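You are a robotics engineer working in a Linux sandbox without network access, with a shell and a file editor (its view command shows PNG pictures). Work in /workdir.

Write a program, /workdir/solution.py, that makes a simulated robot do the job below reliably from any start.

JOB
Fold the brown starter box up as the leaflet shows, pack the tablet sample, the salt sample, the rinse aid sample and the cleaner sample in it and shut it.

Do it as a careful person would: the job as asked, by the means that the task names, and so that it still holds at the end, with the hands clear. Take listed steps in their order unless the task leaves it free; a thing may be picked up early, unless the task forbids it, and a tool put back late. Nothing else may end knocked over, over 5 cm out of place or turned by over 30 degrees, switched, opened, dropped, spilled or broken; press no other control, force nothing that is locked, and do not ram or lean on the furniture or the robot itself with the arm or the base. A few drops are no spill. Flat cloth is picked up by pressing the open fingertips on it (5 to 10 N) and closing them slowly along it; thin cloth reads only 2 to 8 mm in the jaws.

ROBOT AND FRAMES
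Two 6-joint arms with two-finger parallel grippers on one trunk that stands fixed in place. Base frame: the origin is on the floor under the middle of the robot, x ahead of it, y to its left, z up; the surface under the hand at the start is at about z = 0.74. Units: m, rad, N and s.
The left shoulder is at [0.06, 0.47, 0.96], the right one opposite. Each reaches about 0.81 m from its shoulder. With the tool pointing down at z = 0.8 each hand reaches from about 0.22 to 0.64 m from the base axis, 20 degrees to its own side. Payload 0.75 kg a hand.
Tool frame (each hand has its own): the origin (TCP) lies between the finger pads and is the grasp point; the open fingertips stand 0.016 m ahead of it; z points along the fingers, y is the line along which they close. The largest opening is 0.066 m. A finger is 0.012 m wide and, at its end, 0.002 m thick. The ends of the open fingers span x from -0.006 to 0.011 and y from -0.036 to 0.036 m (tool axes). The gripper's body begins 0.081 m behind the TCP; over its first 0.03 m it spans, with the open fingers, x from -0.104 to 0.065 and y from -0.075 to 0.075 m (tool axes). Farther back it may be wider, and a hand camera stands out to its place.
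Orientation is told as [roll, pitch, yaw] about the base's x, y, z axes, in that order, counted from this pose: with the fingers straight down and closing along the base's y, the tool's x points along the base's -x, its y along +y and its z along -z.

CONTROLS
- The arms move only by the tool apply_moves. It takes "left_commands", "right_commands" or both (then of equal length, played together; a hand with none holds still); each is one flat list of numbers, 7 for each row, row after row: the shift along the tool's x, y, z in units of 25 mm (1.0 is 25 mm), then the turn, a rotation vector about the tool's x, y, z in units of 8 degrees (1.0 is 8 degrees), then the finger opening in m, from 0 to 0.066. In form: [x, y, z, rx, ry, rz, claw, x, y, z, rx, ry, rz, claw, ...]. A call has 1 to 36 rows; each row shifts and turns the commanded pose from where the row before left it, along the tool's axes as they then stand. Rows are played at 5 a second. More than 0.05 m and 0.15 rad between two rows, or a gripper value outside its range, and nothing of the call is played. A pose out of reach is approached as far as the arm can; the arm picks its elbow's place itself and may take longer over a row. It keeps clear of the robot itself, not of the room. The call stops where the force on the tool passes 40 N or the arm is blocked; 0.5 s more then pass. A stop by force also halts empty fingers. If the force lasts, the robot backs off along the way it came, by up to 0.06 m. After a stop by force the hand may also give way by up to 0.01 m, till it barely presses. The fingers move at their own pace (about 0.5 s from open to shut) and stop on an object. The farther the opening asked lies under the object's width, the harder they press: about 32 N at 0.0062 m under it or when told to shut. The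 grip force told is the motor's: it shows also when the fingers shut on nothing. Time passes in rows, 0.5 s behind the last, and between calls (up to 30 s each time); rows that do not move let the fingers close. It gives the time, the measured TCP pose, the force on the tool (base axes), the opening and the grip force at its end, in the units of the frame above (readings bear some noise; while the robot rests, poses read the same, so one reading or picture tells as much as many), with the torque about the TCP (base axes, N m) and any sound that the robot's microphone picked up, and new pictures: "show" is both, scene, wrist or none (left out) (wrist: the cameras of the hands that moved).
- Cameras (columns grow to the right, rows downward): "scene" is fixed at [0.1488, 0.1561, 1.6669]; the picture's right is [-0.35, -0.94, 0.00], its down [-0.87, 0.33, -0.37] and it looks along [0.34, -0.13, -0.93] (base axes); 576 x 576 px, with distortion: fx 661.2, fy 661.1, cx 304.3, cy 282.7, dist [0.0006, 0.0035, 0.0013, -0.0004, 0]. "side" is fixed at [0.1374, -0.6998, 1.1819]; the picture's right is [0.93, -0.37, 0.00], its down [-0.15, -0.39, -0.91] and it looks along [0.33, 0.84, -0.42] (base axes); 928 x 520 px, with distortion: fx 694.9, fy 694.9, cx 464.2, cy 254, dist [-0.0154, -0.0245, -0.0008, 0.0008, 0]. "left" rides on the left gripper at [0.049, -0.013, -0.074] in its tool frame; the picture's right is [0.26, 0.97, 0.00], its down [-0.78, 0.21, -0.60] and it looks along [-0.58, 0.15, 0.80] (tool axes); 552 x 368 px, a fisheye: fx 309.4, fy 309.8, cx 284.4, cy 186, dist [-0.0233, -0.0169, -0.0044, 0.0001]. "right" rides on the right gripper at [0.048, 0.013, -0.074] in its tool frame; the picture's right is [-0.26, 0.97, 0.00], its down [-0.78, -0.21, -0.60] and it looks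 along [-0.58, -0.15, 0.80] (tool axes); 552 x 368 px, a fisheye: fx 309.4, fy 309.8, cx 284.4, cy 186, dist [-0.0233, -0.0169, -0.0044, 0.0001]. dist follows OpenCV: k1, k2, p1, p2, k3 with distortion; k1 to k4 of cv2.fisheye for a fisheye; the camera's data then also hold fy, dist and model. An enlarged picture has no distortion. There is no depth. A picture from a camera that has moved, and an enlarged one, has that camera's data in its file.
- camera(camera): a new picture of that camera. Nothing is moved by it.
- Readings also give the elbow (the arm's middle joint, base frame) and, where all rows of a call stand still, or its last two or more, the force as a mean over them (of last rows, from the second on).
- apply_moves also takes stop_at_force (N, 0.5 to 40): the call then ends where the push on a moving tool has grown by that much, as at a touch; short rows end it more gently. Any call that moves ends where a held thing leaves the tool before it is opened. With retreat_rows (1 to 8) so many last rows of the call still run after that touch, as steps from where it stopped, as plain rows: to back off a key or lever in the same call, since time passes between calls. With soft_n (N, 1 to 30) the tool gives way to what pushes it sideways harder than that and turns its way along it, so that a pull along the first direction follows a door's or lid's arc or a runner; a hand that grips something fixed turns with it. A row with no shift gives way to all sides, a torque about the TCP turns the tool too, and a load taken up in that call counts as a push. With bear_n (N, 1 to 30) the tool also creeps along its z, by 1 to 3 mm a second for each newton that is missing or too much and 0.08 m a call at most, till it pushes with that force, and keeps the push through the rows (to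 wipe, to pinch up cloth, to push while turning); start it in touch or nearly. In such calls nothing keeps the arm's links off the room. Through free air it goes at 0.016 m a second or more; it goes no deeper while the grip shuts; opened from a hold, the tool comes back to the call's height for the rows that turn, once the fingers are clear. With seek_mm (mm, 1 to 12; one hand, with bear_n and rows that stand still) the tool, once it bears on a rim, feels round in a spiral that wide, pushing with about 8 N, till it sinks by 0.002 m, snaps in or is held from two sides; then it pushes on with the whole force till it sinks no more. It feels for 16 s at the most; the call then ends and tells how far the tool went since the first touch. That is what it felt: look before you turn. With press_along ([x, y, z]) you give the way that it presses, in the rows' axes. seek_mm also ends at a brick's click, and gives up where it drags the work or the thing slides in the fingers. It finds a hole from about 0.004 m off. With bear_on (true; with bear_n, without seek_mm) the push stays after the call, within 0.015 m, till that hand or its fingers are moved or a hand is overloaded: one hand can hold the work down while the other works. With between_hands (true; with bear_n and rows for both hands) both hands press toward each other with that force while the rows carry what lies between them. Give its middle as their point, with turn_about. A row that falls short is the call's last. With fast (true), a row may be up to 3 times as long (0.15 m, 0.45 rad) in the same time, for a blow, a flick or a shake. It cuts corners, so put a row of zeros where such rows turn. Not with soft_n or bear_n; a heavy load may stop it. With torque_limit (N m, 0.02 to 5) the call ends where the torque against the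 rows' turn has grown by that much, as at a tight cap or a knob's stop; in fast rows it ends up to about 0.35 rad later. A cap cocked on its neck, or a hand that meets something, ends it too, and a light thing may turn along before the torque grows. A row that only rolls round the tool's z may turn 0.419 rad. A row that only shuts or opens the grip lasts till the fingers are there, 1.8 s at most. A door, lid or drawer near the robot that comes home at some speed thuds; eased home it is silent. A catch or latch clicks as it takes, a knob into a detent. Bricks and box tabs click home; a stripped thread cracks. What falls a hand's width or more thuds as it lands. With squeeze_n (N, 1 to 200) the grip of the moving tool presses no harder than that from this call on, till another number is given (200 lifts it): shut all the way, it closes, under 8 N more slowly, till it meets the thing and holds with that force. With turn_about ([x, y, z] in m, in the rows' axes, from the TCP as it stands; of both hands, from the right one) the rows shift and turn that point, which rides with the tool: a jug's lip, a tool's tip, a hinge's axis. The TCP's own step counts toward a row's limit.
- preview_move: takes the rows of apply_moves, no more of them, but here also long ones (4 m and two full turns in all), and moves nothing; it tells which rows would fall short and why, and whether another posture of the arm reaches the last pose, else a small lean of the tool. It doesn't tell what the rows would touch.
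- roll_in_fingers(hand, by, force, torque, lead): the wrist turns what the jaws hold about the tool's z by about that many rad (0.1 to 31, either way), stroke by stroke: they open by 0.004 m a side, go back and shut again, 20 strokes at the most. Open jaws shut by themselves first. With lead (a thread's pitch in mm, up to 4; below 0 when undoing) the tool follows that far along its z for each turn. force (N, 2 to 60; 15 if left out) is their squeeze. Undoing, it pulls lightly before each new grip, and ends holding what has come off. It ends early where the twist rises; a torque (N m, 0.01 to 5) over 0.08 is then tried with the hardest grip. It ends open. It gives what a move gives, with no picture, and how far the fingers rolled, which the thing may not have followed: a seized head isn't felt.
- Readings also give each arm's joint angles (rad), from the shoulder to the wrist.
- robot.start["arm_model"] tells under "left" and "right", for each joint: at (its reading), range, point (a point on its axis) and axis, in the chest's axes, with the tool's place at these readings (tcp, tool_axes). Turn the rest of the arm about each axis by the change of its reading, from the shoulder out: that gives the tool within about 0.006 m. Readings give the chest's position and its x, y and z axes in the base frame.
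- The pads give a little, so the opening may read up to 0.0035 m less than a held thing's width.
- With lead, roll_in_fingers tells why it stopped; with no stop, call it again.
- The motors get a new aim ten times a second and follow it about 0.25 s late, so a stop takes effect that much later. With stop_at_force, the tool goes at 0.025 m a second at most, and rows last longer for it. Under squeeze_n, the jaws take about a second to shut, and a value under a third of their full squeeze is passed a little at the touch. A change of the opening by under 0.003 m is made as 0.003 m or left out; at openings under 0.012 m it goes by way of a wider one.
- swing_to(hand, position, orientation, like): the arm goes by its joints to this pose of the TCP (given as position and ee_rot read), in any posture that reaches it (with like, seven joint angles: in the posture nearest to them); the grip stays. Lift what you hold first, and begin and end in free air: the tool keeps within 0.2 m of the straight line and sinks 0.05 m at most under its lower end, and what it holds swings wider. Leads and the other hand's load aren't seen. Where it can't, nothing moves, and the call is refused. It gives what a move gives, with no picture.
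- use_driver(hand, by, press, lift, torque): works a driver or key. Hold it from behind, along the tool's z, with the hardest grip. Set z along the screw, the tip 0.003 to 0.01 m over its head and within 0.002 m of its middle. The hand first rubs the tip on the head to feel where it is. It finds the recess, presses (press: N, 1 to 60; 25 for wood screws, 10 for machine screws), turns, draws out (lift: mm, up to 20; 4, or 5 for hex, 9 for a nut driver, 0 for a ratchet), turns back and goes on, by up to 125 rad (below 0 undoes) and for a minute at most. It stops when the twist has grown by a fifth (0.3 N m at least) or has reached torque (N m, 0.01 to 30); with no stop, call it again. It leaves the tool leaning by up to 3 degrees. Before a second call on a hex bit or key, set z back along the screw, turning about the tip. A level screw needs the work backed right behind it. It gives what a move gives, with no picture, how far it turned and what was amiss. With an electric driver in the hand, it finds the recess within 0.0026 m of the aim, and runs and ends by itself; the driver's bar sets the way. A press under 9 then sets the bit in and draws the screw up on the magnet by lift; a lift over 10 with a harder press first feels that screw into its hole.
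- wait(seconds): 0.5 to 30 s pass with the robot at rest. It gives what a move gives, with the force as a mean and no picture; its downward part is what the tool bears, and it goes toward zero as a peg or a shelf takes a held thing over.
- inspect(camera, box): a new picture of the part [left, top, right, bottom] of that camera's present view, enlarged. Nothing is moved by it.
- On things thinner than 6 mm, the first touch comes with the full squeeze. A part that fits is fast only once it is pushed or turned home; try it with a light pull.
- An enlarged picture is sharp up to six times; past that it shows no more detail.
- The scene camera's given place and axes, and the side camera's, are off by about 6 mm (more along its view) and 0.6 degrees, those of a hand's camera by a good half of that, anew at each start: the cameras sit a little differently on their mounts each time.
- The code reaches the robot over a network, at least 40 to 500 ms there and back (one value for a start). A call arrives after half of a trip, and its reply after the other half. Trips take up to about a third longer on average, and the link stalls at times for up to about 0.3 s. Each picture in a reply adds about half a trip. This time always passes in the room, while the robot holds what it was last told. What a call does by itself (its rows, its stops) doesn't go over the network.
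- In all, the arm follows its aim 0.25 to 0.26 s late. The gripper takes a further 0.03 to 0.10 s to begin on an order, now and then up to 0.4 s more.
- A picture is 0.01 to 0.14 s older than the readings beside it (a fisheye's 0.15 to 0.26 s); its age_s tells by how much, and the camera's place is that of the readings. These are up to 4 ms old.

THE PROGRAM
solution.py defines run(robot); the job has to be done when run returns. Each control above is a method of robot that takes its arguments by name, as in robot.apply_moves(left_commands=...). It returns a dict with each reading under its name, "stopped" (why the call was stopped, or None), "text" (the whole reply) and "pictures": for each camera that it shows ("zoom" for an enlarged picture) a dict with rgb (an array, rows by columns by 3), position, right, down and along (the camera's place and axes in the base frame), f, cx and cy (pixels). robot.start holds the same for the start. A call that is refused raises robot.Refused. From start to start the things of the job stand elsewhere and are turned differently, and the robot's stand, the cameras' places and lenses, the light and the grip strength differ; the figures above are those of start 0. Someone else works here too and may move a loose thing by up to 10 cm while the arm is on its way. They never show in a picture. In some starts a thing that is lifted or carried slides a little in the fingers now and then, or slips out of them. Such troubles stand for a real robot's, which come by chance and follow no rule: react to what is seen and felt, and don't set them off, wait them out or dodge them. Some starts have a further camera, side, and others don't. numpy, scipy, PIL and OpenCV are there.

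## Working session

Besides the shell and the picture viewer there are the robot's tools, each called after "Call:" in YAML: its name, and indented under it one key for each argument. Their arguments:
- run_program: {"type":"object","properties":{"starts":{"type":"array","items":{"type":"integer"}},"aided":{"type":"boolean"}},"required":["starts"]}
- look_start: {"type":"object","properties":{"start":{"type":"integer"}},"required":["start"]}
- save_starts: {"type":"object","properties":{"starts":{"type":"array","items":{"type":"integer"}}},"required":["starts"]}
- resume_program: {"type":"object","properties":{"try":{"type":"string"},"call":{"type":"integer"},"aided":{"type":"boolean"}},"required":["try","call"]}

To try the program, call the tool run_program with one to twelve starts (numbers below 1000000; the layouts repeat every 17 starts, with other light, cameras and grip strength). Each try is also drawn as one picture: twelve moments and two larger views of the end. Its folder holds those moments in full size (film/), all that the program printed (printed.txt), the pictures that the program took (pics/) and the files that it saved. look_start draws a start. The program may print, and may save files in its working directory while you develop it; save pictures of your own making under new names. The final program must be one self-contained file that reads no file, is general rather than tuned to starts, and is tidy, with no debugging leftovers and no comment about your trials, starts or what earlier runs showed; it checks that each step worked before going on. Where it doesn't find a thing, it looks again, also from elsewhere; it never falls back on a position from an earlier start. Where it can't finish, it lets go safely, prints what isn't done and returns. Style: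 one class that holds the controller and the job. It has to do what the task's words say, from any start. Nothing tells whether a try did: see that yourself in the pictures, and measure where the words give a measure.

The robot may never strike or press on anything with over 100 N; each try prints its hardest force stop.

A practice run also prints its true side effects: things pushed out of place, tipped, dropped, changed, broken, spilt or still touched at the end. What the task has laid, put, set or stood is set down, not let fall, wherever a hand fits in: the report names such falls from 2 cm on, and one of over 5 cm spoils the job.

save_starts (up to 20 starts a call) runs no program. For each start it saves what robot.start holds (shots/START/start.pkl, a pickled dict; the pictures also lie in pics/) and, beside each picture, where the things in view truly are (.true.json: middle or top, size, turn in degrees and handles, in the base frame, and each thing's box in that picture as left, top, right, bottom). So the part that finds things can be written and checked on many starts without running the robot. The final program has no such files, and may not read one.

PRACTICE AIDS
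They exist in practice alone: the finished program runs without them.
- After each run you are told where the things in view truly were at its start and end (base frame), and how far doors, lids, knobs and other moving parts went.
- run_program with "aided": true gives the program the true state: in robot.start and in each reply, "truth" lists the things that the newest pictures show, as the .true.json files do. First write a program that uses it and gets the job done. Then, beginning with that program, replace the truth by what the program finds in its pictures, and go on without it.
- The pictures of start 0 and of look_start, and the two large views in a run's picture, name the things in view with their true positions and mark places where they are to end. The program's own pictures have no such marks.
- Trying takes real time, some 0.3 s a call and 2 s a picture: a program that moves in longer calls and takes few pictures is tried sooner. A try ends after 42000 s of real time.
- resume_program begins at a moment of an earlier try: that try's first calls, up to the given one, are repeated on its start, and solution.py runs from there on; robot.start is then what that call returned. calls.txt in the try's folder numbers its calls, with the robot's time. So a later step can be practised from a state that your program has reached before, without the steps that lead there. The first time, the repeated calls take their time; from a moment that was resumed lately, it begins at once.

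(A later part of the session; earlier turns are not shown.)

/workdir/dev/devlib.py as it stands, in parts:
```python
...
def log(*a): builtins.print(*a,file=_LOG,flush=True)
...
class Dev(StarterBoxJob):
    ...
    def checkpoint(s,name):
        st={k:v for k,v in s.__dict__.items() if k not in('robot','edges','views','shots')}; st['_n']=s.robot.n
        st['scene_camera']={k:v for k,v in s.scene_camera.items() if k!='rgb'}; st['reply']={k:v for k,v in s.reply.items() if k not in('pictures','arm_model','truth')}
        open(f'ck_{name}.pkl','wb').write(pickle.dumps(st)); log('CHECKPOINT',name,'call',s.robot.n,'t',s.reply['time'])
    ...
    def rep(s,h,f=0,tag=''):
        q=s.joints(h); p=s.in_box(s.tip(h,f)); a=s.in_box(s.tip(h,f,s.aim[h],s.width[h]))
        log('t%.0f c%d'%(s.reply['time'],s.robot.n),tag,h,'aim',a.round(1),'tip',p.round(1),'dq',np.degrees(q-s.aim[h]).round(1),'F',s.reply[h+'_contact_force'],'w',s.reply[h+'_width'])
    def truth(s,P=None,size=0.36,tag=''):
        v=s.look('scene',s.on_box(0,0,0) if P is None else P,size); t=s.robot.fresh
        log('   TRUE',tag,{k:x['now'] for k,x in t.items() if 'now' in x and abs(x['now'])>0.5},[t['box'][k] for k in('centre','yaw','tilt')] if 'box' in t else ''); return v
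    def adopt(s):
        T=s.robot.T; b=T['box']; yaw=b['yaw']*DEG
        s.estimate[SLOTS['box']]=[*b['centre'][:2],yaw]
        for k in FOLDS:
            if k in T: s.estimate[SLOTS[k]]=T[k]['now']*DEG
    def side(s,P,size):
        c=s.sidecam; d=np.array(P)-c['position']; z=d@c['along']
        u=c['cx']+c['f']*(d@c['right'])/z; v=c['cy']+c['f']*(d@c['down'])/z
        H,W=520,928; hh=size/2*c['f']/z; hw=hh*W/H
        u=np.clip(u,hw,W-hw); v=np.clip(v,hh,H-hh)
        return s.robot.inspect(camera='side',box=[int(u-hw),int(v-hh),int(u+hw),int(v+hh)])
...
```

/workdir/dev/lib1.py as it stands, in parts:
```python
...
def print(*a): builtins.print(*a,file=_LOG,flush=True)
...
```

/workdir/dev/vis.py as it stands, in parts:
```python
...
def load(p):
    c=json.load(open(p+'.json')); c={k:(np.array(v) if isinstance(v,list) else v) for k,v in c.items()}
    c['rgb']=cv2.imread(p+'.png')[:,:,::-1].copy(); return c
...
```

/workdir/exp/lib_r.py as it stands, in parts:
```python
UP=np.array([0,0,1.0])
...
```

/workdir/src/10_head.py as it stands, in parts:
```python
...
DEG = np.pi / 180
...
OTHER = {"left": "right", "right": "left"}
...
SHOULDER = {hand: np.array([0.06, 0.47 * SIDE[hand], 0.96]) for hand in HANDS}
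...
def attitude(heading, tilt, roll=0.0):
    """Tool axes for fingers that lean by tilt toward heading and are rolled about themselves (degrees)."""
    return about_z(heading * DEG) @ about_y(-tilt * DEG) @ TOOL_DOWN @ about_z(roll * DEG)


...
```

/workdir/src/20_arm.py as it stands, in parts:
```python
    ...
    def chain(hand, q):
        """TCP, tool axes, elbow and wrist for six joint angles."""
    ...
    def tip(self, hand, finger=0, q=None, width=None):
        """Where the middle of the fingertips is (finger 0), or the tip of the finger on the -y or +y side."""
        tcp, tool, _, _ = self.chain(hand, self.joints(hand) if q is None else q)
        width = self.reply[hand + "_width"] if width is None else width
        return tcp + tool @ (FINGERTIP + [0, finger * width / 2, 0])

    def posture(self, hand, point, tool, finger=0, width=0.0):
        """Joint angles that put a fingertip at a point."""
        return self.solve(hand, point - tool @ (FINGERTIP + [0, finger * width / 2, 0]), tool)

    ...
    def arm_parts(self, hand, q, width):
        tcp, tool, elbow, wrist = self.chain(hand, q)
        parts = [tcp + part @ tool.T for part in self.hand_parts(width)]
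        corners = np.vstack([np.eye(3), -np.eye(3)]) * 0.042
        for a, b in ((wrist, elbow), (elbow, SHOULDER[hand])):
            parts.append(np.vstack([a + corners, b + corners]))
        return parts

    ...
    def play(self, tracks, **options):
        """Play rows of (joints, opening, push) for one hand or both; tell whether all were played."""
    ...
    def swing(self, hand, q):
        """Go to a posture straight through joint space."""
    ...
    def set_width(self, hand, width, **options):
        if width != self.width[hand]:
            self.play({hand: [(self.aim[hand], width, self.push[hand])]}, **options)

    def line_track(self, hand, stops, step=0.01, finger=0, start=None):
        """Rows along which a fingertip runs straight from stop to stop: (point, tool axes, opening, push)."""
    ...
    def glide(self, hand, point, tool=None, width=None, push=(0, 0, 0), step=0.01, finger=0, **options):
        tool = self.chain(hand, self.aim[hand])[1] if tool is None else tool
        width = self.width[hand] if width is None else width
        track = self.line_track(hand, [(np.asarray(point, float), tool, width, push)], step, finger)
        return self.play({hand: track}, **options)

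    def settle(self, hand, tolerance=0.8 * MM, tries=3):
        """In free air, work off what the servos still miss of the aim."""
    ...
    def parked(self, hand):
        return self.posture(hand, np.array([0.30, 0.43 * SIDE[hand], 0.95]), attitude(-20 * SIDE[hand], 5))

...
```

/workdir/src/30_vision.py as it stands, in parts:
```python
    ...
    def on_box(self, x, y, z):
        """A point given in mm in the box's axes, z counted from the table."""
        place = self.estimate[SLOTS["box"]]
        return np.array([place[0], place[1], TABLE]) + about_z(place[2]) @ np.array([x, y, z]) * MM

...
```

```bash
cd /workdir && cat dev/devlib.py exp/lib_r.py exp/e7.py dev/mk.py dev/last.sh dev/off.py
```

```text
import pickle, builtins, time
np.set_printoptions(precision=2,suppress=True,linewidth=200)
_LOG=open('log.txt','w') if not globals().get('OFFLINE') else None
def log(*a): builtins.print(*a,file=_LOG,flush=True)
TN={'front wall':'front','wall top':'top','inner wall':'inner','back wall':'back','lid':'lid','lid flap':'flap'}
for _s,_m in(('right','+'),('left','-')): TN.update({_s+' side':'side'+_m,_s+' front ear':'ear'+_m,_s+' back ear':'rear'+_m,_s+' lid wing':'wing'+_m})
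class Spy:
    def __init__(s,r,n=0): s.r=r; s.n=n; s.start=r.start; s.Refused=r.Refused; s.T={}; s.fresh={}; s.note(r.start)
    def note(s,r):
        t=r.get('truth') or []
        if isinstance(t,dict): t=t['things']
        s.fresh={}
        for x in t:
            n=x['name'].replace('brown starter box ',''); s.fresh[TN.get(n,n.replace('brown starter ',''))]=x
        s.T.update(s.fresh)
    def __getattr__(s,k):
        def f(**a):
            r=getattr(s.r,k)(**a); s.n+=1
            if r.get('pictures'): s.note(r)
            if r.get('stopped'): log('   STOP call',s.n,r['stopped'][:150])
            for l in r.get('text','').split('\n'):
                if any(w in l for w in('sound','heard','click','short','microphone')): log('   TEXT call',s.n,l[:200])
            return r
        return f
KEEP=('estimate','sent','aim','heading','trim','push','width','mount','scene_camera')
class Dev(StarterBoxJob):
    def __init__(s,robot,state=None):
        s.shots=0; s.views=[]
        if state is None: super().__init__(Spy(robot))
        else:
            st=pickle.loads(state); s.__dict__.update(st); s.robot=Spy(robot,st['_n']); s.edges=s.cut_edges()
            s.scene_camera['rgb']=np.zeros((576,576,3),np.uint8)
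    def checkpoint(s,name):
        st={k:v for k,v in s.__dict__.items() if k not in('robot','edges','views','shots')}; st['_n']=s.robot.n
        st['scene_camera']={k:v for k,v in s.scene_camera.items() if k!='rgb'}; st['reply']={k:v for k,v in s.reply.items() if k not in('pictures','arm_model','truth')}
        open(f'ck_{name}.pkl','wb').write(pickle.dumps(st)); log('CHECKPOINT',name,'call',s.robot.n,'t',s.reply['time'])
    def as_view(s,camera,picture):
        v=super().as_view(camera,picture); s.views.append(dict({k:x for k,x in v.items() if k not in('brown','light')},T=dict(s.robot.T),fresh=list(s.robot.fresh),est=s.estimate.copy(),n=s.robot.n)); return v
    def dump(s): pickle.dump(dict(views=s.views,mount=s.mount,scene_camera=s.scene_camera,estimate=s.estimate),open('views.pkl','wb'))
    def rep(s,h,f=0,tag=''):
        q=s.joints(h); p=s.in_box(s.tip(h,f)); a=s.in_box(s.tip(h,f,s.aim[h],s.width[h]))
        log('t%.0f c%d'%(s.reply['time'],s.robot.n),tag,h,'aim',a.round(1),'tip',p.round(1),'dq',np.degrees(q-s.aim[h]).round(1),'F',s.reply[h+'_contact_force'],'w',s.reply[h+'_width'])
    def truth(s,P=None,size=0.36,tag=''):
        v=s.look('scene',s.on_box(0,0,0) if P is None else P,size); t=s.robot.fresh
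        log('   TRUE',tag,{k:x['now'] for k,x in t.items() if 'now' in x and abs(x['now'])>0.5},[t['box'][k] for k in('centre','yaw','tilt')] if 'box' in t else ''); return v
    def adopt(s):
        T=s.robot.T; b=T['box']; yaw=b['yaw']*DEG
        s.estimate[SLOTS['box']]=[*b['centre'][:2],yaw]
        for k in FOLDS:
            if k in T: s.estimate[SLOTS[k]]=T[k]['now']*DEG
    def side(s,P,size):
        c=s.sidecam; d=np.array(P)-c['position']; z=d@c['along']
        u=c['cx']+c['f']*(d@c['right'])/z; v=c['cy']+c['f']*(d@c['down'])/z
        H,W=520,928; hh=size/2*c['f']/z; hw=hh*W/H
        u=np.clip(u,hw,W-hw); v=np.clip(v,hh,H-hh)
        return s.robot.inspect(camera='side',box=[int(u-hw),int(v-hh),int(u+hw),int(v+hh)])
    def overlay(s,view,matches=(),scale=1,arms=False,wire=False):
        im=cv2.resize(np.ascontiguousarray(view['rgb'][:,:,::-1]),None,fx=scale,fy=scale,interpolation=cv2.INTER_CUBIC)
        px=lambda q:(int((q[0]+.5)*scale),int((q[1]+.5)*scale))
        if arms:
            m=cv2.resize(s.hidden_by_arms(view),None,fx=scale,fy=scale)>0.5; cs,_=cv2.findContours(m.astype(np.uint8),cv2.RETR_LIST,cv2.CHAIN_APPROX_NONE); cv2.drawContours(im,cs,-1,(255,255,0),1)
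        if wire:
            for n,(sh,ax) in s.panel_frames().items():
                c=np.array(PANELS[n][3],float); c=np.vstack([np.linspace(a,b,6) for a,b in zip(c,np.roll(c,-1,0))]); P=sh+np.c_[c,c[:,0]*0]*MM@ax.T
                cv2.polylines(im,[np.array([px(q) for q in s.project(view,P)])],True,(255,255,255),1)
        for m in matches:
            if m['view'] is view:
                for q,g,f in zip(m['targets'],m['good'],m['found']): cv2.circle(im,px(q),1,(0,255,0) if g else (0,0,255) if f else (255,0,0),-1)
        return im
def devrun(robot,cls,state=None):
    d=cls(robot,state)
    if state is None and 'side' in robot.start['pictures']: d.sidecam={k:v for k,v in robot.start['pictures']['side'].items() if k!='rgb'}
    try: d.main()
    except Exception:
        import traceback; log(traceback.format_exc()); builtins.print('EXC')
    finally: d.dump()
def pinch_axes(inward,tilt,lean,flip):
    """closing line along inward; fingers point inward by tilt, and along the hinge by lean"""
    n=unit(inward); down=np.array([0,0,-1.0]); t=tilt*DEG
    z=down*np.cos(t)+n*np.sin(t); y=(n*np.cos(t)-down*np.sin(t))*flip
    return np.stack([np.cross(y,z),y,z],1)@about_y(-lean*DEG)
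UP=np.array([0,0,1.0])
class Base(Dev):
    def ratchet(s,h,H,n,L,target,lean=0,N=7.0,P=8.0,swingphi=36,look=True):
        d=0.066-L-0.005; best=None
        for flip in (1,-1):
            q=s.posture(h,H,pinch_axes(n,-15,0,flip))
            if best is None or abs(q[5])<best[0]: best=(abs(q[5]),flip)
        flip=best[1]; f=flip
        if pinch_axes(n,0,lean,flip)[:,2]@(H-SHOULDER[h])<pinch_axes(n,0,-lean,flip)[:,2]@(H-SHOULDER[h]): lean=-lean
        ax=lambda phi: pinch_axes(n,-phi,lean,flip)
        I=H+n*d+UP*(0.0015+0.0048*abs(np.sin(lean*DEG)))
        Q=lambda p,phi,w: s.posture(h,p,ax(phi),f,w)
        log('ratchet',np.degrees(Q(I,-3,OPEN)).round(0),np.degrees(Q(I,40,.02)).round(0))
        W=lambda: s.reply[h+'_width']
        s.set_width(h,OPEN); s.swing(h,Q(I+UP*.06,-4,OPEN)); s.glide(h,I+UP*.008,ax(-4),finger=f); s.settle(h)
        w=L+d-0.002
        s.play({h:[(Q(I+UP*z,-4,OPEN),OPEN,-UP*p) for z,p in((.004,0),(.002,1),(.0015,1.5))]+[(Q(I+UP*.0015,-4,w+k),w,-UP*1.5) for k in(.002,0)]
               +[(Q(I,phi,w),w,-UP*p) for phi,p in((-3,3),(-2.6,6),(-2.6,P))]},squeeze_n=N); s.rep(h,f,'press'); s.rep(h,-f,'outer')
        phi=-2.6; last=target-84
        def go(p,w,cmd,rows):
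            nonlocal phi
            w0=W(); s.play({h:[(Q(I,phi+(p-phi)*a,w0+(w-w0)*a),cmd,-UP*P) for a in np.linspace(0,1,rows+1)[1:]]}); phi=p
            s.rep(h,f,'phi%d cmd%.0f g%.0f'%(p,cmd*1e3,s.reply[h+'_grip_force']))
        for stroke in range(4):
            w=W(); go(phi,w-.002,w-.008,2)
            while s.reply[h+'_grip_force']<N*.5 and W()>d+.012: go(phi,W()-.004,W()-.008,2)
            top=max(swingphi,last)
            for p in np.linspace(phi,top,4)[1:]: go(p,W()-.003,max(W()-.012,d+.003),5)
            if look: s.truth(H,0.25)
            t=target*DEG; c=np.array([d+L*np.cos(t)+.0015*np.sin(t),L*np.sin(t)-.0015*np.cos(t)-.0015]); u=np.array([np.cos(top*DEG),np.sin(top*DEG)])
            wf=c@u-.105*(c@[-u[1],u[0]])-.0005; log('wf',wf)
            while W()<w-.010 and W()>wf+.002:
                w=W()+.007; go(phi,max(W()-.005,wf),max(W()-.008,wf),2)
            if W()<=wf+.002: break
            w=min(W()+.016,OPEN); go(phi-10,w,w,4); go(0,OPEN,OPEN,7)
            if look: s.truth(H,0.25)
        s.look(h); s.truth(H,0.25)
        go(phi-12,W()+.008,W()+.008,4); go(5,.04,.04,6)
        s.glide(h,I+UP*.004,finger=f,step=0.002); s.glide(h,I+UP*.06,finger=f); s.truth(H,0.25)
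class Exp(Base):
    def main(s):
        X=about_z(s.yaw())@[1,0,0]
        s.ratchet('right',s.on_box(91.5,35,1.5),-X,0.045,115,lean=10)
        s.swing('right',s.parked('right')); s.truth(); s.adopt()
        s.ratchet('left',s.on_box(-91.5,-45,1.5),X,0.045,115,lean=22)
        s.swing('left',s.parked('left')); s.truth(); s.checkpoint('sides')
"""mk.py exp.py [run_dir checkpoint]: builds solution.py for a practice run"""
import sys,glob,pickle,base64,zlib
src=''.join(open(f).read() for f in sorted(glob.glob('src/[1-8]*.py')))+open('dev/devlib.py').read()+''.join(open(f).read() for f in sorted(glob.glob('exp/lib_*.py')))+open(sys.argv[1]).read()
st='None'
if len(sys.argv)>2:
    d=glob.glob(f'runs/{sys.argv[2]}*')[0]; b=open(f'{d}/ck_{sys.argv[3]}.pkl','rb').read(); st=f'__import__("base64").b64decode({base64.b64encode(b)!r})'
    print('resume',d,'call',pickle.loads(b)['_n'])
src+=f'\ndef run(robot): devrun(robot,Exp,{st})\n'
compile(src,'s','exec'); open('solution.py','w').write(src)
#!/bin/bash
cd /workdir; d=$(ls -d runs/* | tail -1); echo $d; cut -c1-${1:-220} $d/log.txt
import glob,pickle,sys
OFFLINE=True
exec(''.join(open(f).read() for f in sorted(glob.glob('/workdir/src/[1-8]*.py')))+open('/workdir/dev/devlib.py').read())
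class FakeRobot:
    Refused=Exception
    def __init__(s,start): s.start=start
def fresh(start): return Dev(FakeRobot(pickle.load(open(f'/workdir/shots/{start}/start.pkl','rb'))))
def loadrun(run):
    d=glob.glob(f'/workdir/runs/{run}*')[0]; D=pickle.load(open(d+'/views.pkl','rb')); j=fresh(0); j.mount=D['mount']; j.scene_camera=D['scene_camera']; j.estimate=D['estimate']; V=[]
    for v in D['views']:
        w=StarterBoxJob.as_view(j,v['camera'],v); w.update(v); V.append(w)
    return j,V
def grid(ims,cols,out='/workdir/view/a.png',scale=1):
    h=max(i.shape[0] for i in ims); w=max(i.shape[1] for i in ims); M=np.zeros((-(-len(ims)//cols)*h,cols*w,3),np.uint8)
    for k,i in enumerate(ims): M[k//cols*h:k//cols*h+i.shape[0],k%cols*w:k%cols*w+i.shape[1]]=i
    cv2.imwrite(out,cv2.resize(M,None,fx=scale,fy=scale,interpolation=cv2.INTER_AREA))
```

```bash
cd /workdir && ls runs/016*/ runs/016*/film runs/016*/pics && cat runs/016*/log.txt | cut -c1-200 && ls shots/3 shots/3/pics && python3 -c "
import json
d=json.load(open([f for f in __import__('glob').glob('shots/3/**/*scene*.true.json',recursive=True)][0]))
t=d['things'] if isinstance(d,dict) else d
for x in t: print(x)
" | cut -c1-420 | head -40
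```

```text
runs/016_start3/:
calls.txt
ck_sides.pkl
film
film.png
log.txt
pics
printed.txt
solution.py
views.pkl

runs/016_start3/film:
00_78s.png
01_83s.png
02_89s.png
03_94s.png
04_100s.png
05_106s.png
06_119s.png
07_126s.png
08_133s.png
09_143s.png
10_150s.png
11_158s.png

runs/016_start3/pics:
088_zoom.json
088_zoom.png
091_zoom.json
091_zoom.png
099_zoom.json
099_zoom.png
103_zoom.json
103_zoom.png
112_zoom.json
112_zoom.png
113_right.json
113_right.png
114_zoom.json
114_zoom.png
120_zoom.json
120_zoom.png
122_zoom.json
122_zoom.png
135_zoom.json
135_zoom.png
137_left.json
137_left.png
138_zoom.json
138_zoom.png
144_zoom.json
144_zoom.png
146_zoom.json
146_zoom.png
ratchet [ 60.  36. 100.   4.  35. -33.] [ 44.  58.  64.  35.  84. -54.]
t88 c66 press right aim [75.5 35.   3.8] tip [78.9 33.   3.1] dq [ 0.6  0.2 -0.4 -0.3  0.6  0.3] F [-6.7, -8.4, 22.2] w 0.0603
t88 c66 outer right aim [134.4  35.    1.2] tip [139.2  33.6   0.5] dq [ 0.6  0.2 -0.4 -0.3  0.6  0.3] F [-6.7, -8.4, 22.2] w 0.0603
t88 c67 phi-2 cmd52 g4 right aim [78.5 35.   3.7] tip [80.4 32.7  3. ] dq [ 0.6  0.2 -0.4 -0.1  0.7 -0. ] F [-6.1, -8.4, 21.5] w 0.0584
t91 c68 phi10 cmd46 g12 right aim [79.9 35.   4.6] tip [80.8 32.6  3.2] dq [ 1.   0.1 -0.3 -1.2  0.3  0.7] F [-9.4, -9.8, 21.4] w 0.0552
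t93 c69 phi23 cmd43 g4 right aim [79.6 35.   5.6] tip [80.2 32.6  3.5] dq [ 1.5 -0.2 -0.1 -2.2 -0.1  1.1] F [-12.6, -8.0, 23.5] w 0.0541
t94 c70 phi36 cmd42 g6 right aim [79.1 35.   6.5] tip [79.9 32.6  3.7] dq [ 1.7 -0.5 -0.1 -2.7 -0.4  0.6] F [-11.1, -5.8, 23.5] w 0.0522
   TRUE  {'side+': 44.9} [[0.394, -0.024, 0.741], 180.0, 0]
wf 0.018128202974123472
t96 c72 phi26 cmd66 g0 right aim [75.5 35.   3.8] tip [78.7 31.8  3.4] dq [ 1.3  0.1 -0.6 -2.4 -0.  -0.4] F [5.5, 10.8, 9.8] w 0.0649
t98 c73 phi0 cmd66 g0 right aim [75.5 35.   3.8] tip [79.1 32.   3.3] dq [ 0.6  0.1  0.  -0.3 -0.1 -1.1] F [3.2, 9.2, 5.3] w 0.066
   TRUE  {'side+': 17.6} [[0.395, -0.023, 0.741], 180.0, 0]
t99 c75 phi0 cmd58 g0 right aim [78.5 35.   3.8] tip [80.2 33.5  3. ] dq [ 0.6  0.1 -0.  -1.1 -0.  -0.2] F [-5.2, -6.1, 16.5] w 0.0598
t100 c76 phi0 cmd52 g9 right aim [77.5 35.   3.8] tip [80.3 33.5  3.4] dq [ 0.7  0.   0.  -0.8  0.2 -0.2] F [-7.6, -7.6, 19.0] w 0.0541
t102 c77 phi12 cmd42 g7 right aim [79.9 35.   4.8] tip [80.3 33.3  3.3] dq [ 1.1 -0.  -0.  -1.5  0.1  0.2] F [-9.7, -9.1, 21.0] w 0.0515
t104 c78 phi24 cmd39 g7 right aim [79.6 35.   5.7] tip [80.1 33.1  3.4] dq [ 1.5 -0.2 -0.1 -2.5 -0.1  0.4] F [-10.5, -8.3, 22.4] w 0.0497
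t106 c79 phi36 cmd38 g5 right aim [79.1 35.   6.5] tip [80.1 33.3  3.7] dq [ 1.7 -0.6  0.1 -2.9 -0.5 -0.2] F [-10.6, -8.1, 23.6] w 0.0471
   TRUE  {'side+': 61.5} [[0.394, -0.024, 0.741], 180.0, 0]
wf 0.018128202974123472
t108 c81 phi36 cmd39 g4 right aim [76.7 35.   4.7] tip [80.1 33.3  3.7] dq [ 1.8 -0.7  0.1 -2.7 -0.1 -0.3] F [-13.5, -10.2, 26.0] w 0.0469
t109 c82 phi26 cmd63 g0 right aim [75.5 35.   3.8] tip [78.1 32.5  3.5] dq [ 1.3 -0.1 -0.2 -2.3 -0.5 -0.3] F [4.6, 11.2, 7.7] w 0.0621
t111 c83 phi0 cmd66 g0 right aim [75.5 35.   3.8] tip [78.3 32.7  3.1] dq [ 0.5  0.2 -0.3 -0.5  0.4 -0.7] F [5.0, 9.5, 4.5] w 0.066
   TRUE  {'side+': 30.1} [[0.397, -0.023, 0.741], 180.0, 0]
t112 c85 phi0 cmd58 g0 right aim [78.5 35.   3.8] tip [79.5 33.3  2.9] dq [ 0.5  0.2 -0.2 -0.9  0.2 -0.2] F [-5.4, -6.9, 16.6] w 0.0598
t113 c86 phi0 cmd52 g0 right aim [77.5 35.   3.8] tip [80.  33.4  3. ] dq [ 0.6  0.2 -0.1 -0.7  0.3 -0.2] F [-7.2, -9.0, 20.1] w 0.0538
t115 c87 phi0 cmd46 g4 right aim [77.5 35.   3.8] tip [80.4 33.4  3. ] dq [ 0.5  0.3 -0.4 -0.5  0.7 -0.4] F [-2.7, -2.5, 20.2] w 0.0462
t116 c88 phi12 cmd34 g4 right aim [79.9 35.   4.8] tip [80.3 33.5  3.4] dq [ 0.8  0.1 -0.1 -1.6 -0.3 -0. ] F [-6.7, -6.2, 18.4] w 0.0361
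t118 c89 phi24 cmd24 g0 right aim [79.6 35.   5.7] tip [80.6 33.7  3.4] dq [ 1.1 -0.  -0.2 -2.3 -0.6 -0. ] F [-6.4, -4.4, 17.7] w 0.0246
t119 c90 phi36 cmd19 g0 right aim [76.6 35.   4.6] tip [80.8 34.   3.6] dq [ 1.6 -0.6  0.1 -2.8 -0.5  0.2] F [-12.2, -6.9, 24.1] w 0.02
   TRUE  {'side+': 104.4} [[0.394, -0.024, 0.741], 180.0, 0]
wf 0.018128202974123472
   TRUE  {'side+': 104.4} [[0.394, -0.024, 0.741], 180.0, 0]
t121 c94 phi24 cmd28 g0 right aim [75.5 35.   3.8] tip [80.1 33.7  3.5] dq [ 1.3 -0.1 -0.1 -2.1 -0.   0. ] F [4.1, 9.9, 9.2] w 0.0274
t123 c95 phi5 cmd40 g0 right aim [75.5 35.   3.8] tip [76.3 33.3  3.4] dq [ 0.5  0.1 -0.1 -0.9 -0.2 -0.6] F [7.3, 11.1, 4.2] w 0.0403
   TRUE  {'side+': 51.9} [[0.398, -0.025, 0.742], 180.0, 0]
   TRUE  {} [[0.398, -0.025, 0.742], 180.0, 0]
ratchet [-39.  67.  38. -21.  65.  58.] [-52.  47.  88.  84.  13. -32.]
t137 c106 press left aim [-75.5 -45.2   4.8] tip [-78.  -48.8   3.4] dq [-0.1  0.1 -0.3  1.8  0.2 -0.7] F [4.6, -3.6, 10.4] w 0.0598
t137 c106 outer left aim [-134.4  -44.5    2.1] tip [-137.7  -48.2    1.5] dq [-0.1  0.1 -0.3  1.8  0.2 -0.7] F [4.6, -3.6, 10.4] w 0.0598
t143 c107 phi-2 cmd52 g7 left aim [-78.5 -45.1   4.7] tip [-78.2 -49.    3.4] dq [-0.1  0.3 -0.8  2.2  0.6 -0.9] F [8.1, -7.7, 9.2] w 0.0591
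t145 c108 phi10 cmd47 g0 left aim [-79.9 -45.1   5.6] tip [-79.2 -49.7   3.6] dq [ 0.1  0.1 -0.   0.9  0.9 -0.6] F [7.3, -6.8, 10.5] w 0.0471
t146 c109 phi23 cmd35 g0 left aim [-79.6 -45.1   6.6] tip [-80.3 -49.6   4. ] dq [ 0.4  0.2 -0.4 -0.1  1.2 -0.1] F [9.3, -8.0, 8.2] w 0.0359
t148 c110 phi36 cmd24 g0 left aim [-79.1 -45.1   7.4] tip [-81.3 -49.7   4.1] dq [ 0.5  0.3 -0.3 -3.3  0.7  2. ] F [3.5, -4.8, 6.9] w 0.0248
   TRUE  {'side+': 51.8} [[0.399, -0.025, 0.742], -180.0, 0]
wf 0.018128202974123472
t149 c112 phi36 cmd18 g0 left aim [-76.2 -45.2   5.3] tip [-82.  -50.1   4.3] dq [ 0.5  0.3 -0.4 -0.3  0.7 -0.6] F [3.5, -3.0, 9.3] w 0.017
   TRUE  {'side+': 51.8} [[0.4, -0.025, 0.742], -180.0, 0]
t150 c115 phi24 cmd25 g0 left aim [-75.5 -45.2   4.8] tip [-80.9 -50.6   4. ] dq [ 0.6  0.2 -0.4  0.3  0.8  0.2] F [-7.3, 8.1, 19.4] w 0.0239
t152 c116 phi5 cmd40 g1 left aim [-75.5 -45.2   4.8] tip [-79.7 -50.9   3.6] dq [ 0.3  0.3 -0.7  1.6  0.9 -0.8] F [-10.7, 10.1, 20.9] w 0.04
   TRUE  {'side+': 51.7} [[0.397, -0.024, 0.742], -180.0, 0]
   TRUE  {} [[0.397, -0.024, 0.742], -180.0, 0]
CHECKPOINT sides call 121 t 157.6
shots/3:
pics
start.pkl

shots/3/pics:
000_left.json
000_left.png
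000_left.true.json
000_right.json
000_right.png
000_right.true.json
000_scene.json
000_scene.png
000_scene.true.json
000_side.json
000_side.png
000_side.true.json
{'name': 'brown starter box', 'centre': [0.395, -0.025, 0.741], 'size': [0.183, 0.143, 0.003], 'yaw': 179.0, 'tilt': 0, 'foot_top_z': [0.74, 0.743], 'box': [161, 278, 298, 416]}
{'name': 'tablet sample', 'centre': [0.606, -0.083, 0.749], 'size': [0.062, 0.04, 0.018], 'yaw': 175.0, 'tilt': 0, 'foot_top_z': [0.74, 0.758], 'box': [312, 244, 354, 286]}
{'name': 'brown starter box inside', 'top': [0.395, -0.026, 0.743], 'size': [0.156, 0.106], 'yaw': 179.0}
{'name': 'salt sample', 'centre': [0.604, 0.042, 0.749], 'size': [0.062, 0.04, 0.018], 'yaw': -166.0, 'tilt': 0, 'foot_top_z': [0.74, 0.758], 'box': [255, 204, 290, 247]}
{'name': 'rinse aid sample', 'centre': [0.677, -0.167, 0.749], 'size': [0.064, 0.032, 0.018], 'yaw': -104.0, 'tilt': 0, 'foot_top_z': [0.74, 0.758], 'box': [377, 239, 417, 280]}
{'name': 'cleaner sample', 'centre': [0.595, -0.258, 0.749], 'size': [0.056, 0.036, 0.018], 'yaw': 136.0, 'tilt': 0, 'foot_top_z': [0.74, 0.758], 'box': [397, 313, 436, 342]}
{'name': 'brown starter box front wall', 'centre': [0.396, 0.07, 0.741], 'moves': 'turns', 'axis': [1.0, -0.01, 0.0], 'pivot': [0.396, 0.047, 0.741], 'now': -0.0, 'shut_open': [90.0, 0.0], 'box': [140, 262, 230, 364]}
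{'name': 'brown starter box wall top', 'centre': [0.396, 0.096, 0.741], 'moves': 'turns', 'axis': [1.0, -0.01, 0.0], 'pivot': [0.396, 0.092, 0.741], 'now': -0.0, 'shut_open': [90.0, 0.0], 'box': [139, 262, 208, 347]}
{'name': 'brown starter box right front ear', 'centre': [0.282, 0.074, 0.741], 'handles': [[0.286, 0.096, 0.741]], 'moves': 'turns', 'axis': [1.0, -0.01, 0.0], 'pivot': [0.281, 0.045, 0.741], 'now': -0.0, 'shut_open': [90.0, 0.0], 'box': [123, 346, 162, 386]}
{'name': 'brown starter box lid', 'centre': [0.392, -0.208, 0.741], 'moves': 'turns', 'axis': [-1.0, 0.01, 0.0], 'pivot': [0.393, -0.141, 0.741], 'now': -0.0, 'shut_open': [90.0, 0.0], 'box': [255, 369, 368, 474]}
{'name': 'brown starter box inner wall', 'centre': [0.397, 0.121, 0.741], 'handles': [[0.397, 0.135, 0.741]], 'moves': 'turns', 'axis': [1.0, -0.01, 0.0], 'pivot': [0.396, 0.099, 0.741], 'now': 0.0, 'shut_open': [90.0, 0.0], 'box': [120, 250, 205, 344]}
{'name': 'brown starter box right side', 'centre': [0.28, -0.023, 0.741], 'moves': 'turns', 'axis': [0.01, 1.0, 0.0], 'pivot': [0.303, -0.023, 0.741], 'now': 0.0, 'shut_open': [90.0, 0.0], 'box': [146, 365, 229, 438]}
{'name': 'brown starter box lid flap', 'centre': [0.391, -0.292, 0.741], 'handles': [[0.391, -0.303, 0.741]], 'moves': 'turns', 'axis': [-1.0, 0.01, 0.0], 'pivot': [0.391, -0.274, 0.741], 'now': 0.0, 'shut_open': [90.0, 0.0], 'box': [352, 401, 398, 469]}
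{'name': 'brown starter box right lid wing', 'centre': [0.288, -0.209, 0.741], 'handles': [[0.276, -0.219, 0.741]], 'moves': 'turns', 'axis': [0.01, 1.0, 0.0], 'pivot': [0.305, -0.207, 0.741], 'now': 0.0, 'shut_open': [90.0, 0.0], 'box': [256, 432, 314, 492]}
{'name': 'brown starter box back wall', 'centre': [0.393, -0.119, 0.741], 'moves': 'turns', 'axis': [-1.0, 0.01, 0.0], 'pivot': [0.394, -0.096, 0.741], 'now': -0.0, 'shut_open': [90.0, 0.0], 'box': [231, 327, 303, 433]}
{'name': 'brass hose adapter', 'centre': [0.358, 0.212, 0.759], 'size': [0.034, 0.034, 0.038], 'yaw': -90.0, 'tilt': 0, 'foot_top_z': [0.74, 0.778], 'box': [93, 281, 111, 293]}
```

View /workdir/start0/pics/000_side.png

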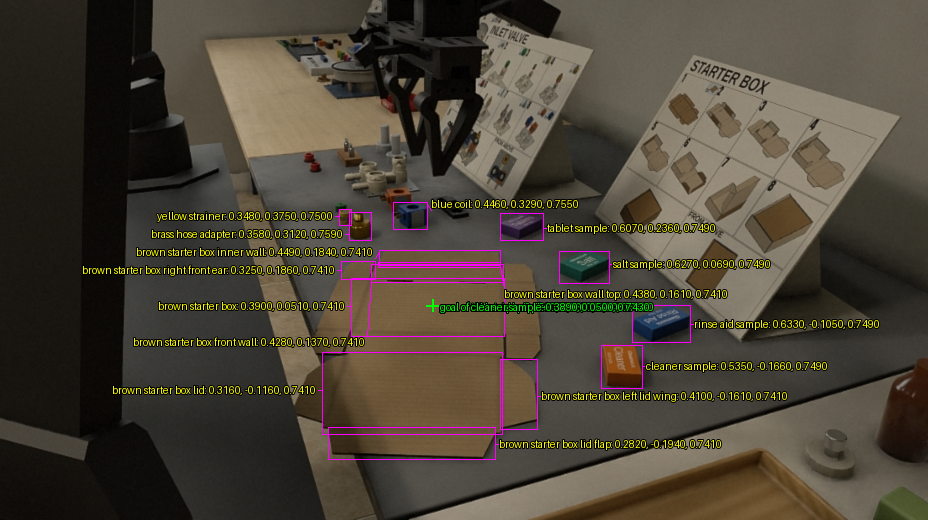

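```bash
cd /workdir && cat >> dev/devlib.py <<'EOF'
def hull_gap(A,B):
    """distance between two convex hulls (Frank-Wolfe lower bound, 0 or less if they overlap)"""
    x=A.mean(0)-B.mean(0); best=-1
    for _ in range(40):
        n=np.linalg.norm(x)
        if n<1e-5: return 0.0
        w=A[np.argmin(A@x)]-B[np.argmax(B@x)]; best=max(best,w@x/n)
        if n-best<5e-4: break
        e=w-x; x=x+e*np.clip(-x@e/(e@e),0,1)
    return max(best,0.0)
def parts_gap(PA,PB,cap=0.08):
    best=(cap,-1,-1)
    for i,A in enumerate(PA):
        ca=A.mean(0); ra=np.linalg.norm(A-ca,axis=1).max()
        for j,B in enumerate(PB):
            cb=B.mean(0)
            if np.linalg.norm(ca-cb)-ra-np.linalg.norm(B-cb,axis=1).max()<best[0]: best=min(best,(hull_gap(A,B),i,j))
    return best
EOF
cat > exp/lib_s.py <<'EOF'
class Base2(Base):
    def radial(s,h,p,tilt,roll=0,dh=0):
        d=p-SHOULDER[h]; return attitude(np.degrees(np.arctan2(d[1],d[0]))+dh,tilt,roll)
    def gap(s,h,q,w):
        o=OTHER[h]; return parts_gap(s.arm_parts(h,q,w),s.arm_parts(o,s.aim[o],s.width[o]))
    def hold(s,h,p,tool,P=6,w=0.0):
        s.set_width(h,w); s.swing(h,s.posture(h,p+UP*.07,tool)); s.glide(h,p+UP*.008); s.settle(h)
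        s.play({h:s.line_track(h,[(p+UP*.002,tool,w,(0,0,0)),(p,tool,w,-UP*P)],0.003)}); s.rep(h,0,'hold')
    def unhold(s,h,up=0.07):
        p=s.tip(h,0,s.aim[h]); t=s.chain(h,s.aim[h])[1]
        s.play({h:s.line_track(h,[(p+UP*.002,t,s.width[h],(0,0,0))],0.002)+s.line_track(h,[(p+UP*up,t,s.width[h],(0,0,0))],0.015,start=(s.posture(h,p+UP*.002,t),s.width[h],np.zeros(3)))})
    def path(s,h,pts,tool=None,w=None,step=0.006,finger=0,push=(0,0,0),**o):
        tool=s.chain(h,s.aim[h])[1] if tool is None else tool; w=s.width[h] if w is None else w
        tr=s.line_track(h,[(s.on_box(*p),tool,w,push) for p in pts],step,finger)
        g=min(s.gap(h,q,w) for q,_,_ in tr[::3]+tr[-1:])
        if g[0]<0.01: log('   GAP',g)
        return s.play({h:tr},**o)
EOF
cat > exp/e8.py <<'EOF'
class Exp(Base2):
    def main(s):
        s.truth(); s.adopt()
        p=s.on_box(-40,-45,3); s.hold('left',p,s.radial('left',p,30))
        h='right'; p=s.on_box(140,30,60); tool=s.radial(h,p,20,0,-25)
        s.set_width(h,0); s.swing(h,s.posture(h,p+UP*.04,tool))
        arc=lambda a,r=32:(91.5+r*np.cos(a*DEG),30,1.5+r*np.sin(a*DEG))
        s.path(h,[(140,30,20)],step=.015); s.path(h,[(115,30,24),arc(80)]); s.truth(s.on_box(91,0,0),.25); s.rep(h)
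        for top in (120,145,165):
            s.path(h,[arc(a) for a in np.arange(90,top+1,5)]); s.rep(h,0,'at%d'%top); s.truth(s.on_box(91,0,0),.25)
            s.path(h,[arc(a) for a in np.arange(top,70,-15)]+[(115,30,30)]); s.truth(s.on_box(91,0,0),.25)
            s.path(h,[arc(80)])
        s.path(h,[arc(a) for a in np.arange(90,166,5)]); s.side(s.on_box(91,0,20),.25); s.robot.wait(seconds=15); s.truth(s.on_box(91,0,0),.25)
        s.path(h,[arc(a) for a in np.arange(165,70,-15)]+[(115,30,30)]); s.truth(s.on_box(91,0,0),.25)
        s.robot.wait(seconds=15); s.truth(s.on_box(91,0,0),.25)
        s.path(h,[(125,30,90)],step=.015); s.swing(h,s.parked(h)); s.unhold('left'); s.swing('left',s.parked('left')); s.truth(); s.checkpoint('over')
EOF
python3 dev/mk.py exp/e8.py 016 sides
```

```text
resume runs/016_start3 call 121
```

Call:
resume_program:
  try: "016_start3"
  call: 121
  aided: true

```text
start 3: the program ran to its end; ended at 247 s after 39 calls; force stops 0; side effects: none; picture: runs/017_start3/film.png
truly, at the start (base frame, m): brown starter box middle [0.395, -0.025, 0.741], turned 179.0 degrees; tablet sample middle [0.606, -0.083, 0.749], turned 175.0 degrees; brown starter box inside top [0.395, -0.026, 0.743], turned 179.0 degrees; salt sample middle [0.604, 0.042, 0.749], turned -166.0 degrees; rinse aid sample middle [0.677, -0.167, 0.749], turned -104.0 degrees; cleaner sample middle [0.595, -0.258, 0.749], turned 136.0 degrees; brown starter box front wall middle [0.396, 0.07, 0.741], turned to -0.0 degrees (shut 90.0, open 0.0); brown starter box wall top middle [0.396, 0.096, 0.741], turned to -0.0 degrees (shut 90.0, open 0.0); brown starter box right front ear middle [0.282, 0.074, 0.741], turned to -0.0 degrees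 (shut 90.0, open 0.0); brown starter box lid middle [0.392, -0.208, 0.741], turned to -0.0 degrees (shut 90.0, open 0.0); brown starter box inner wall middle [0.397, 0.121, 0.741], turned to 0.0 degrees (shut 90.0, open 0.0); brown starter box right side middle [0.28, -0.023, 0.741], turned to 0.0 degrees (shut 90.0, open 0.0); brown starter box lid flap middle [0.391, -0.292, 0.741], turned to 0.0 degrees (shut 90.0, open 0.0); brown starter box right lid wing middle [0.288, -0.209, 0.741], turned to 0.0 degrees (shut 90.0, open 0.0); brown starter box back wall middle [0.393, -0.119, 0.741], turned to -0.0 degrees (shut 90.0, open 0.0); brass hose adapter middle [0.358, 0.212, 0.759], turned -90.0 degrees
truly, at the end (base frame, m): brown starter box middle [0.401, -0.026, 0.742], turned -179.0 degrees; tablet sample middle [0.606, -0.083, 0.749], turned 175.0 degrees; brown starter box inside top [0.401, -0.028, 0.743], turned -179.0 degrees; salt sample middle [0.604, 0.042, 0.749], turned -166.0 degrees; rinse aid sample middle [0.677, -0.167, 0.749], turned -104.0 degrees; cleaner sample middle [0.595, -0.258, 0.749], turned 136.0 degrees; green flow restrictor middle [0.353, 0.33, 0.746], turned -90.0 degrees; inlet valve body middle [0.452, 0.44, 0.765], turned -90.0 degrees; yellow strainer middle [0.348, 0.275, 0.75], turned -90.0 degrees; brown starter box lid flap middle [0.407, -0.294, 0.742], turned to 0.0 degrees (shut 90.0, open 0.0); orange coil middle [0.446, 0.311, 0.755], turned -95.0 degrees; bamboo tray middle [0.423, -0.563, 0.751], turned -90.0 degrees; steel plunger middle [0.433, 0.588, 0.765], turned -90.0 degrees; brass hose adapter middle [0.358, 0.212, 0.759], turned -90.0 degrees; brown starter box right lid wing middle [0.302, -0.214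, 0.742], turned to 0.0 degrees (shut 90.0, open 0.0); plunger block middle [0.433, 0.61, 0.748], turned -90.0 degrees
truly, parts that move: brown starter box front wall turns from 90 (shut) to 0 (open) degrees: -0 at the start, -0 to 0.2 on the way, 0.1 at the end; brown starter box wall top turns from 90 (shut) to 0 (open) degrees: -0 at the start, -0 to -0 on the way, -0 at the end; brown starter box right front ear turns from 90 (shut) to 0 (open) degrees: -0 at the start, -27.6 to -0 on the way, -13.1 at the end; brown starter box lid turns from 90 (shut) to 0 (open) degrees: -0 at the start, -0.1 to -0 on the way, 0 at the end; brown starter box inner wall turns from 90 (shut) to 0 (open) degrees: 0 at the start, 0 to 0 on the way, -0 at the end; brown starter box right side turns from 90 (shut) to 0 (open) degrees: 0 at the start, 0 to 145.9 on the way, 87 at the end; brown starter box lid flap turns from 90 (shut) to 0 (open) degrees: 0 at the start, 0 to 0 on the way, 0 at the end; brown starter box right lid wing turns from 90 (shut) to 0 (open) degrees: 0 at the start, 0 to 0 on the way, 0 at the end
```

```bash
cd /workdir && dev/last.sh
```

```text
runs/017_start3
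   TRUE  {} [[0.397, -0.024, 0.742], -180.0, 0]
t167 c127 hold left aim [-40. -45.   3.] tip [-41.  -45.1   4.5] dq [ 0.  -0.1 -0.4  0.4  0.6 -0.5] F [-10.1, 12.6, 19.4] w 0.0
   TRUE  {'side+': 78.9} [[0.398, -0.026, 0.741], -180.0, 0]
t176 c132  right aim [97.1 30.  33. ] tip [102.5  28.6  33.3] dq [ 0.7 -0.2  0.2  0.   0.2  0.3] F [-2.5, -1.8, -8.3] w 0.0
t178 c133 at120 right aim [75.5 30.  29.2] tip [85.7 24.8 29.4] dq [ 1.3 -0.1  0.   0.4  0.2  0. ] F [-9.5, -9.6, 6.1] w 0.0
   TRUE  {'side+': 102.5} [[0.399, -0.026, 0.741], -180.0, 0]
   TRUE  {'side+': 58.6} [[0.399, -0.026, 0.741], -179.0, 0]
t186 c138 at145 right aim [65.3 30.  19.9] tip [76.2 23.2 21.4] dq [ 1.5 -0.2  0.1 -0.2  0.   0.3] F [-9.9, -8.4, 5.8] w 0.0
   TRUE  {'side+': 124.8} [[0.399, -0.027, 0.741], -179.0, 0]
   TRUE  {'side+': 63.8} [[0.4, -0.027, 0.741], -179.0, 0]
t194 c143 at165 right aim [60.6 30.   9.8] tip [68.6 23.9 16.2] dq [ 1.2 -0.8 -0.   0.1  0.7  0.2] F [-12.7, -12.4, 16.8] w 0.0
   TRUE  {'side+': 141.1, 'rear+': -11.7, 'ear+': -11.7} [[0.401, -0.027, 0.741], -179.0, 0]
   TRUE  {'side+': 74.3, 'rear+': -3.5, 'ear+': -3.5} [[0.401, -0.027, 0.741], -179.0, 0]
   TRUE  {'side+': 145.9, 'rear+': -27.6, 'ear+': -27.6} [[0.402, -0.027, 0.741], -179.0, 0]
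   TRUE  {'side+': 87.0, 'rear+': -13.1, 'ear+': -13.1} [[0.402, -0.027, 0.741], -179.0, 0]
   TRUE  {'side+': 87.0, 'rear+': -13.1, 'ear+': -13.1} [[0.402, -0.027, 0.741], -179.0, 0]
   TRUE  {} [[0.401, -0.026, 0.742], -179.0, 0]
CHECKPOINT over call 160 t 246.4
```

```bash
cd /workdir && python3 -c "
import json,glob,numpy as np
for k in range(17):
    T={}
    for f in glob.glob(f'shots/{k}/pics/*.true.json'):
        d=json.load(open(f)); t=d['things'] if isinstance(d,dict) else d
        for x in t: T[x['name']]=x
    b=T['brown starter box']; y=np.radians(b['yaw']); c=np.array(b['centre'][:2]); m=c+0.059*np.array([-np.sin(y),np.cos(y)])
    oth=[(n,x) for n,x in T.items() if 'starter' not in n and 'sample' not in n and 'centre' in x and x['centre'][0]<0.62]
    L=min([(x['centre'][1]-max(x['size'][:2])/2,n,x['centre'][0]) for n,x in oth if x['centre'][1]>m[1]] or [(9,'',0)])
    R=max([(x['centre'][1]+min(x['size'][:2])/2,n,x['centre'][0]) for n,x in oth if x['centre'][1]<m[1]] or [(-9,'',0)])
    S=[tuple(np.round(x['centre'][:2],2)) for n,x in T.items() if n.endswith('sample')]
    print(k,'base',c,'yaw',b['yaw'],'mid',m.round(3),'L %.2f %s x%.2f'%(L[0],L[1][:10],L[2]),'R %.2f %s'%(R[0],R[1][:8]),' '.join('%.2f,%.2f'%s for s in S))
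"
```

```text
0 base [0.39  0.051] yaw 156.0 mid [ 0.366 -0.003] L 0.29 brass hose x0.36 R -9.00  0.61,0.24 0.63,0.07 0.63,-0.10 0.54,-0.17
1 base [0.405 0.105] yaw 176.0 mid [0.401 0.046] L 9.00  x0.00 R -9.00  0.58,0.26 0.63,0.13 0.59,-0.02 0.61,-0.14
2 base [ 0.418 -0.124] yaw -179.0 mid [ 0.419 -0.183] L 0.20 brass hose x0.36 R -9.00  0.67,0.16 0.63,-0.10 0.55,0.07 0.67,-0.22
3 base [ 0.395 -0.025] yaw 179.0 mid [ 0.394 -0.084] L 0.20 brass hose x0.36 R -9.00  0.61,-0.08 0.60,0.04 0.68,-0.17 0.60,-0.26
4 base [ 0.368 -0.049] yaw 151.0 mid [ 0.339 -0.101] L 0.29 brass hose x0.36 R -9.00  0.55,0.24 0.62,0.12 0.55,-0.09 0.66,-0.12
5 base [ 0.378 -0.123] yaw -1.0 mid [ 0.379 -0.064] L 9.00  x0.00 R -9.00  0.61,0.15 0.56,0.04 0.60,-0.10 0.66,-0.31
6 base [0.399 0.09 ] yaw 160.0 mid [0.379 0.035] L 0.29 brass hose x0.36 R -9.00  0.62,0.14 0.64,0.24 0.59,-0.09 0.56,-0.17
7 base [ 0.379 -0.05 ] yaw 162.0 mid [ 0.361 -0.106] L 9.00  x0.00 R -9.00  0.58,0.18 0.56,-0.20 0.57,0.08 0.65,-0.22
8 base [ 0.368 -0.008] yaw -156.0 mid [ 0.392 -0.062] L 9.00  x0.00 R -9.00  0.67,-0.12 0.52,0.20 0.59,-0.02 0.63,-0.21
9 base [0.445 0.059] yaw 27.0 mid [0.418 0.112] L 0.34 brass hose x0.41 R -9.00  0.66,0.22 0.66,0.12 0.59,-0.12 0.68,-0.16
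10 base [0.415 0.012] yaw -174.0 mid [ 0.421 -0.047] L 0.29 brass hose x0.41 R -9.00  0.66,0.25 0.63,0.14 0.67,-0.16 0.73,-0.25
11 base [ 0.367 -0.141] yaw 170.0 mid [ 0.357 -0.199] L 0.20 brass hose x0.36 R -9.00  0.53,0.12 0.55,0.02 0.60,-0.07 0.56,-0.21
12 base [0.428 0.08 ] yaw 171.0 mid [0.419 0.022] L 0.34 brass hose x0.36 R -9.00  0.62,0.27 0.64,0.18 0.64,-0.11 0.63,0.06
13 base [ 0.407 -0.02 ] yaw 153.0 mid [ 0.38  -0.073] L 0.20 brass hose x0.36 R -9.00  0.59,0.17 0.60,-0.08 0.62,-0.18 0.63,-0.27
14 base [0.456 0.046] yaw 144.0 mid [ 0.421 -0.002] L 0.34 brass hose x0.41 R -9.00  0.69,0.32 0.63,0.23 0.51,-0.21 0.64,-0.14
15 base [0.42  0.073] yaw 152.0 mid [0.392 0.021] L 0.39 brass hose x0.36 R -9.00  0.62,0.22 0.67,0.13 0.62,-0.11 0.59,-0.04
16 base [ 0.413 -0.031] yaw 9.0 mid [0.404 0.027] L 9.00  x0.00 R -9.00  0.57,0.23 0.63,-0.08 0.64,-0.15 0.62,0.07
```

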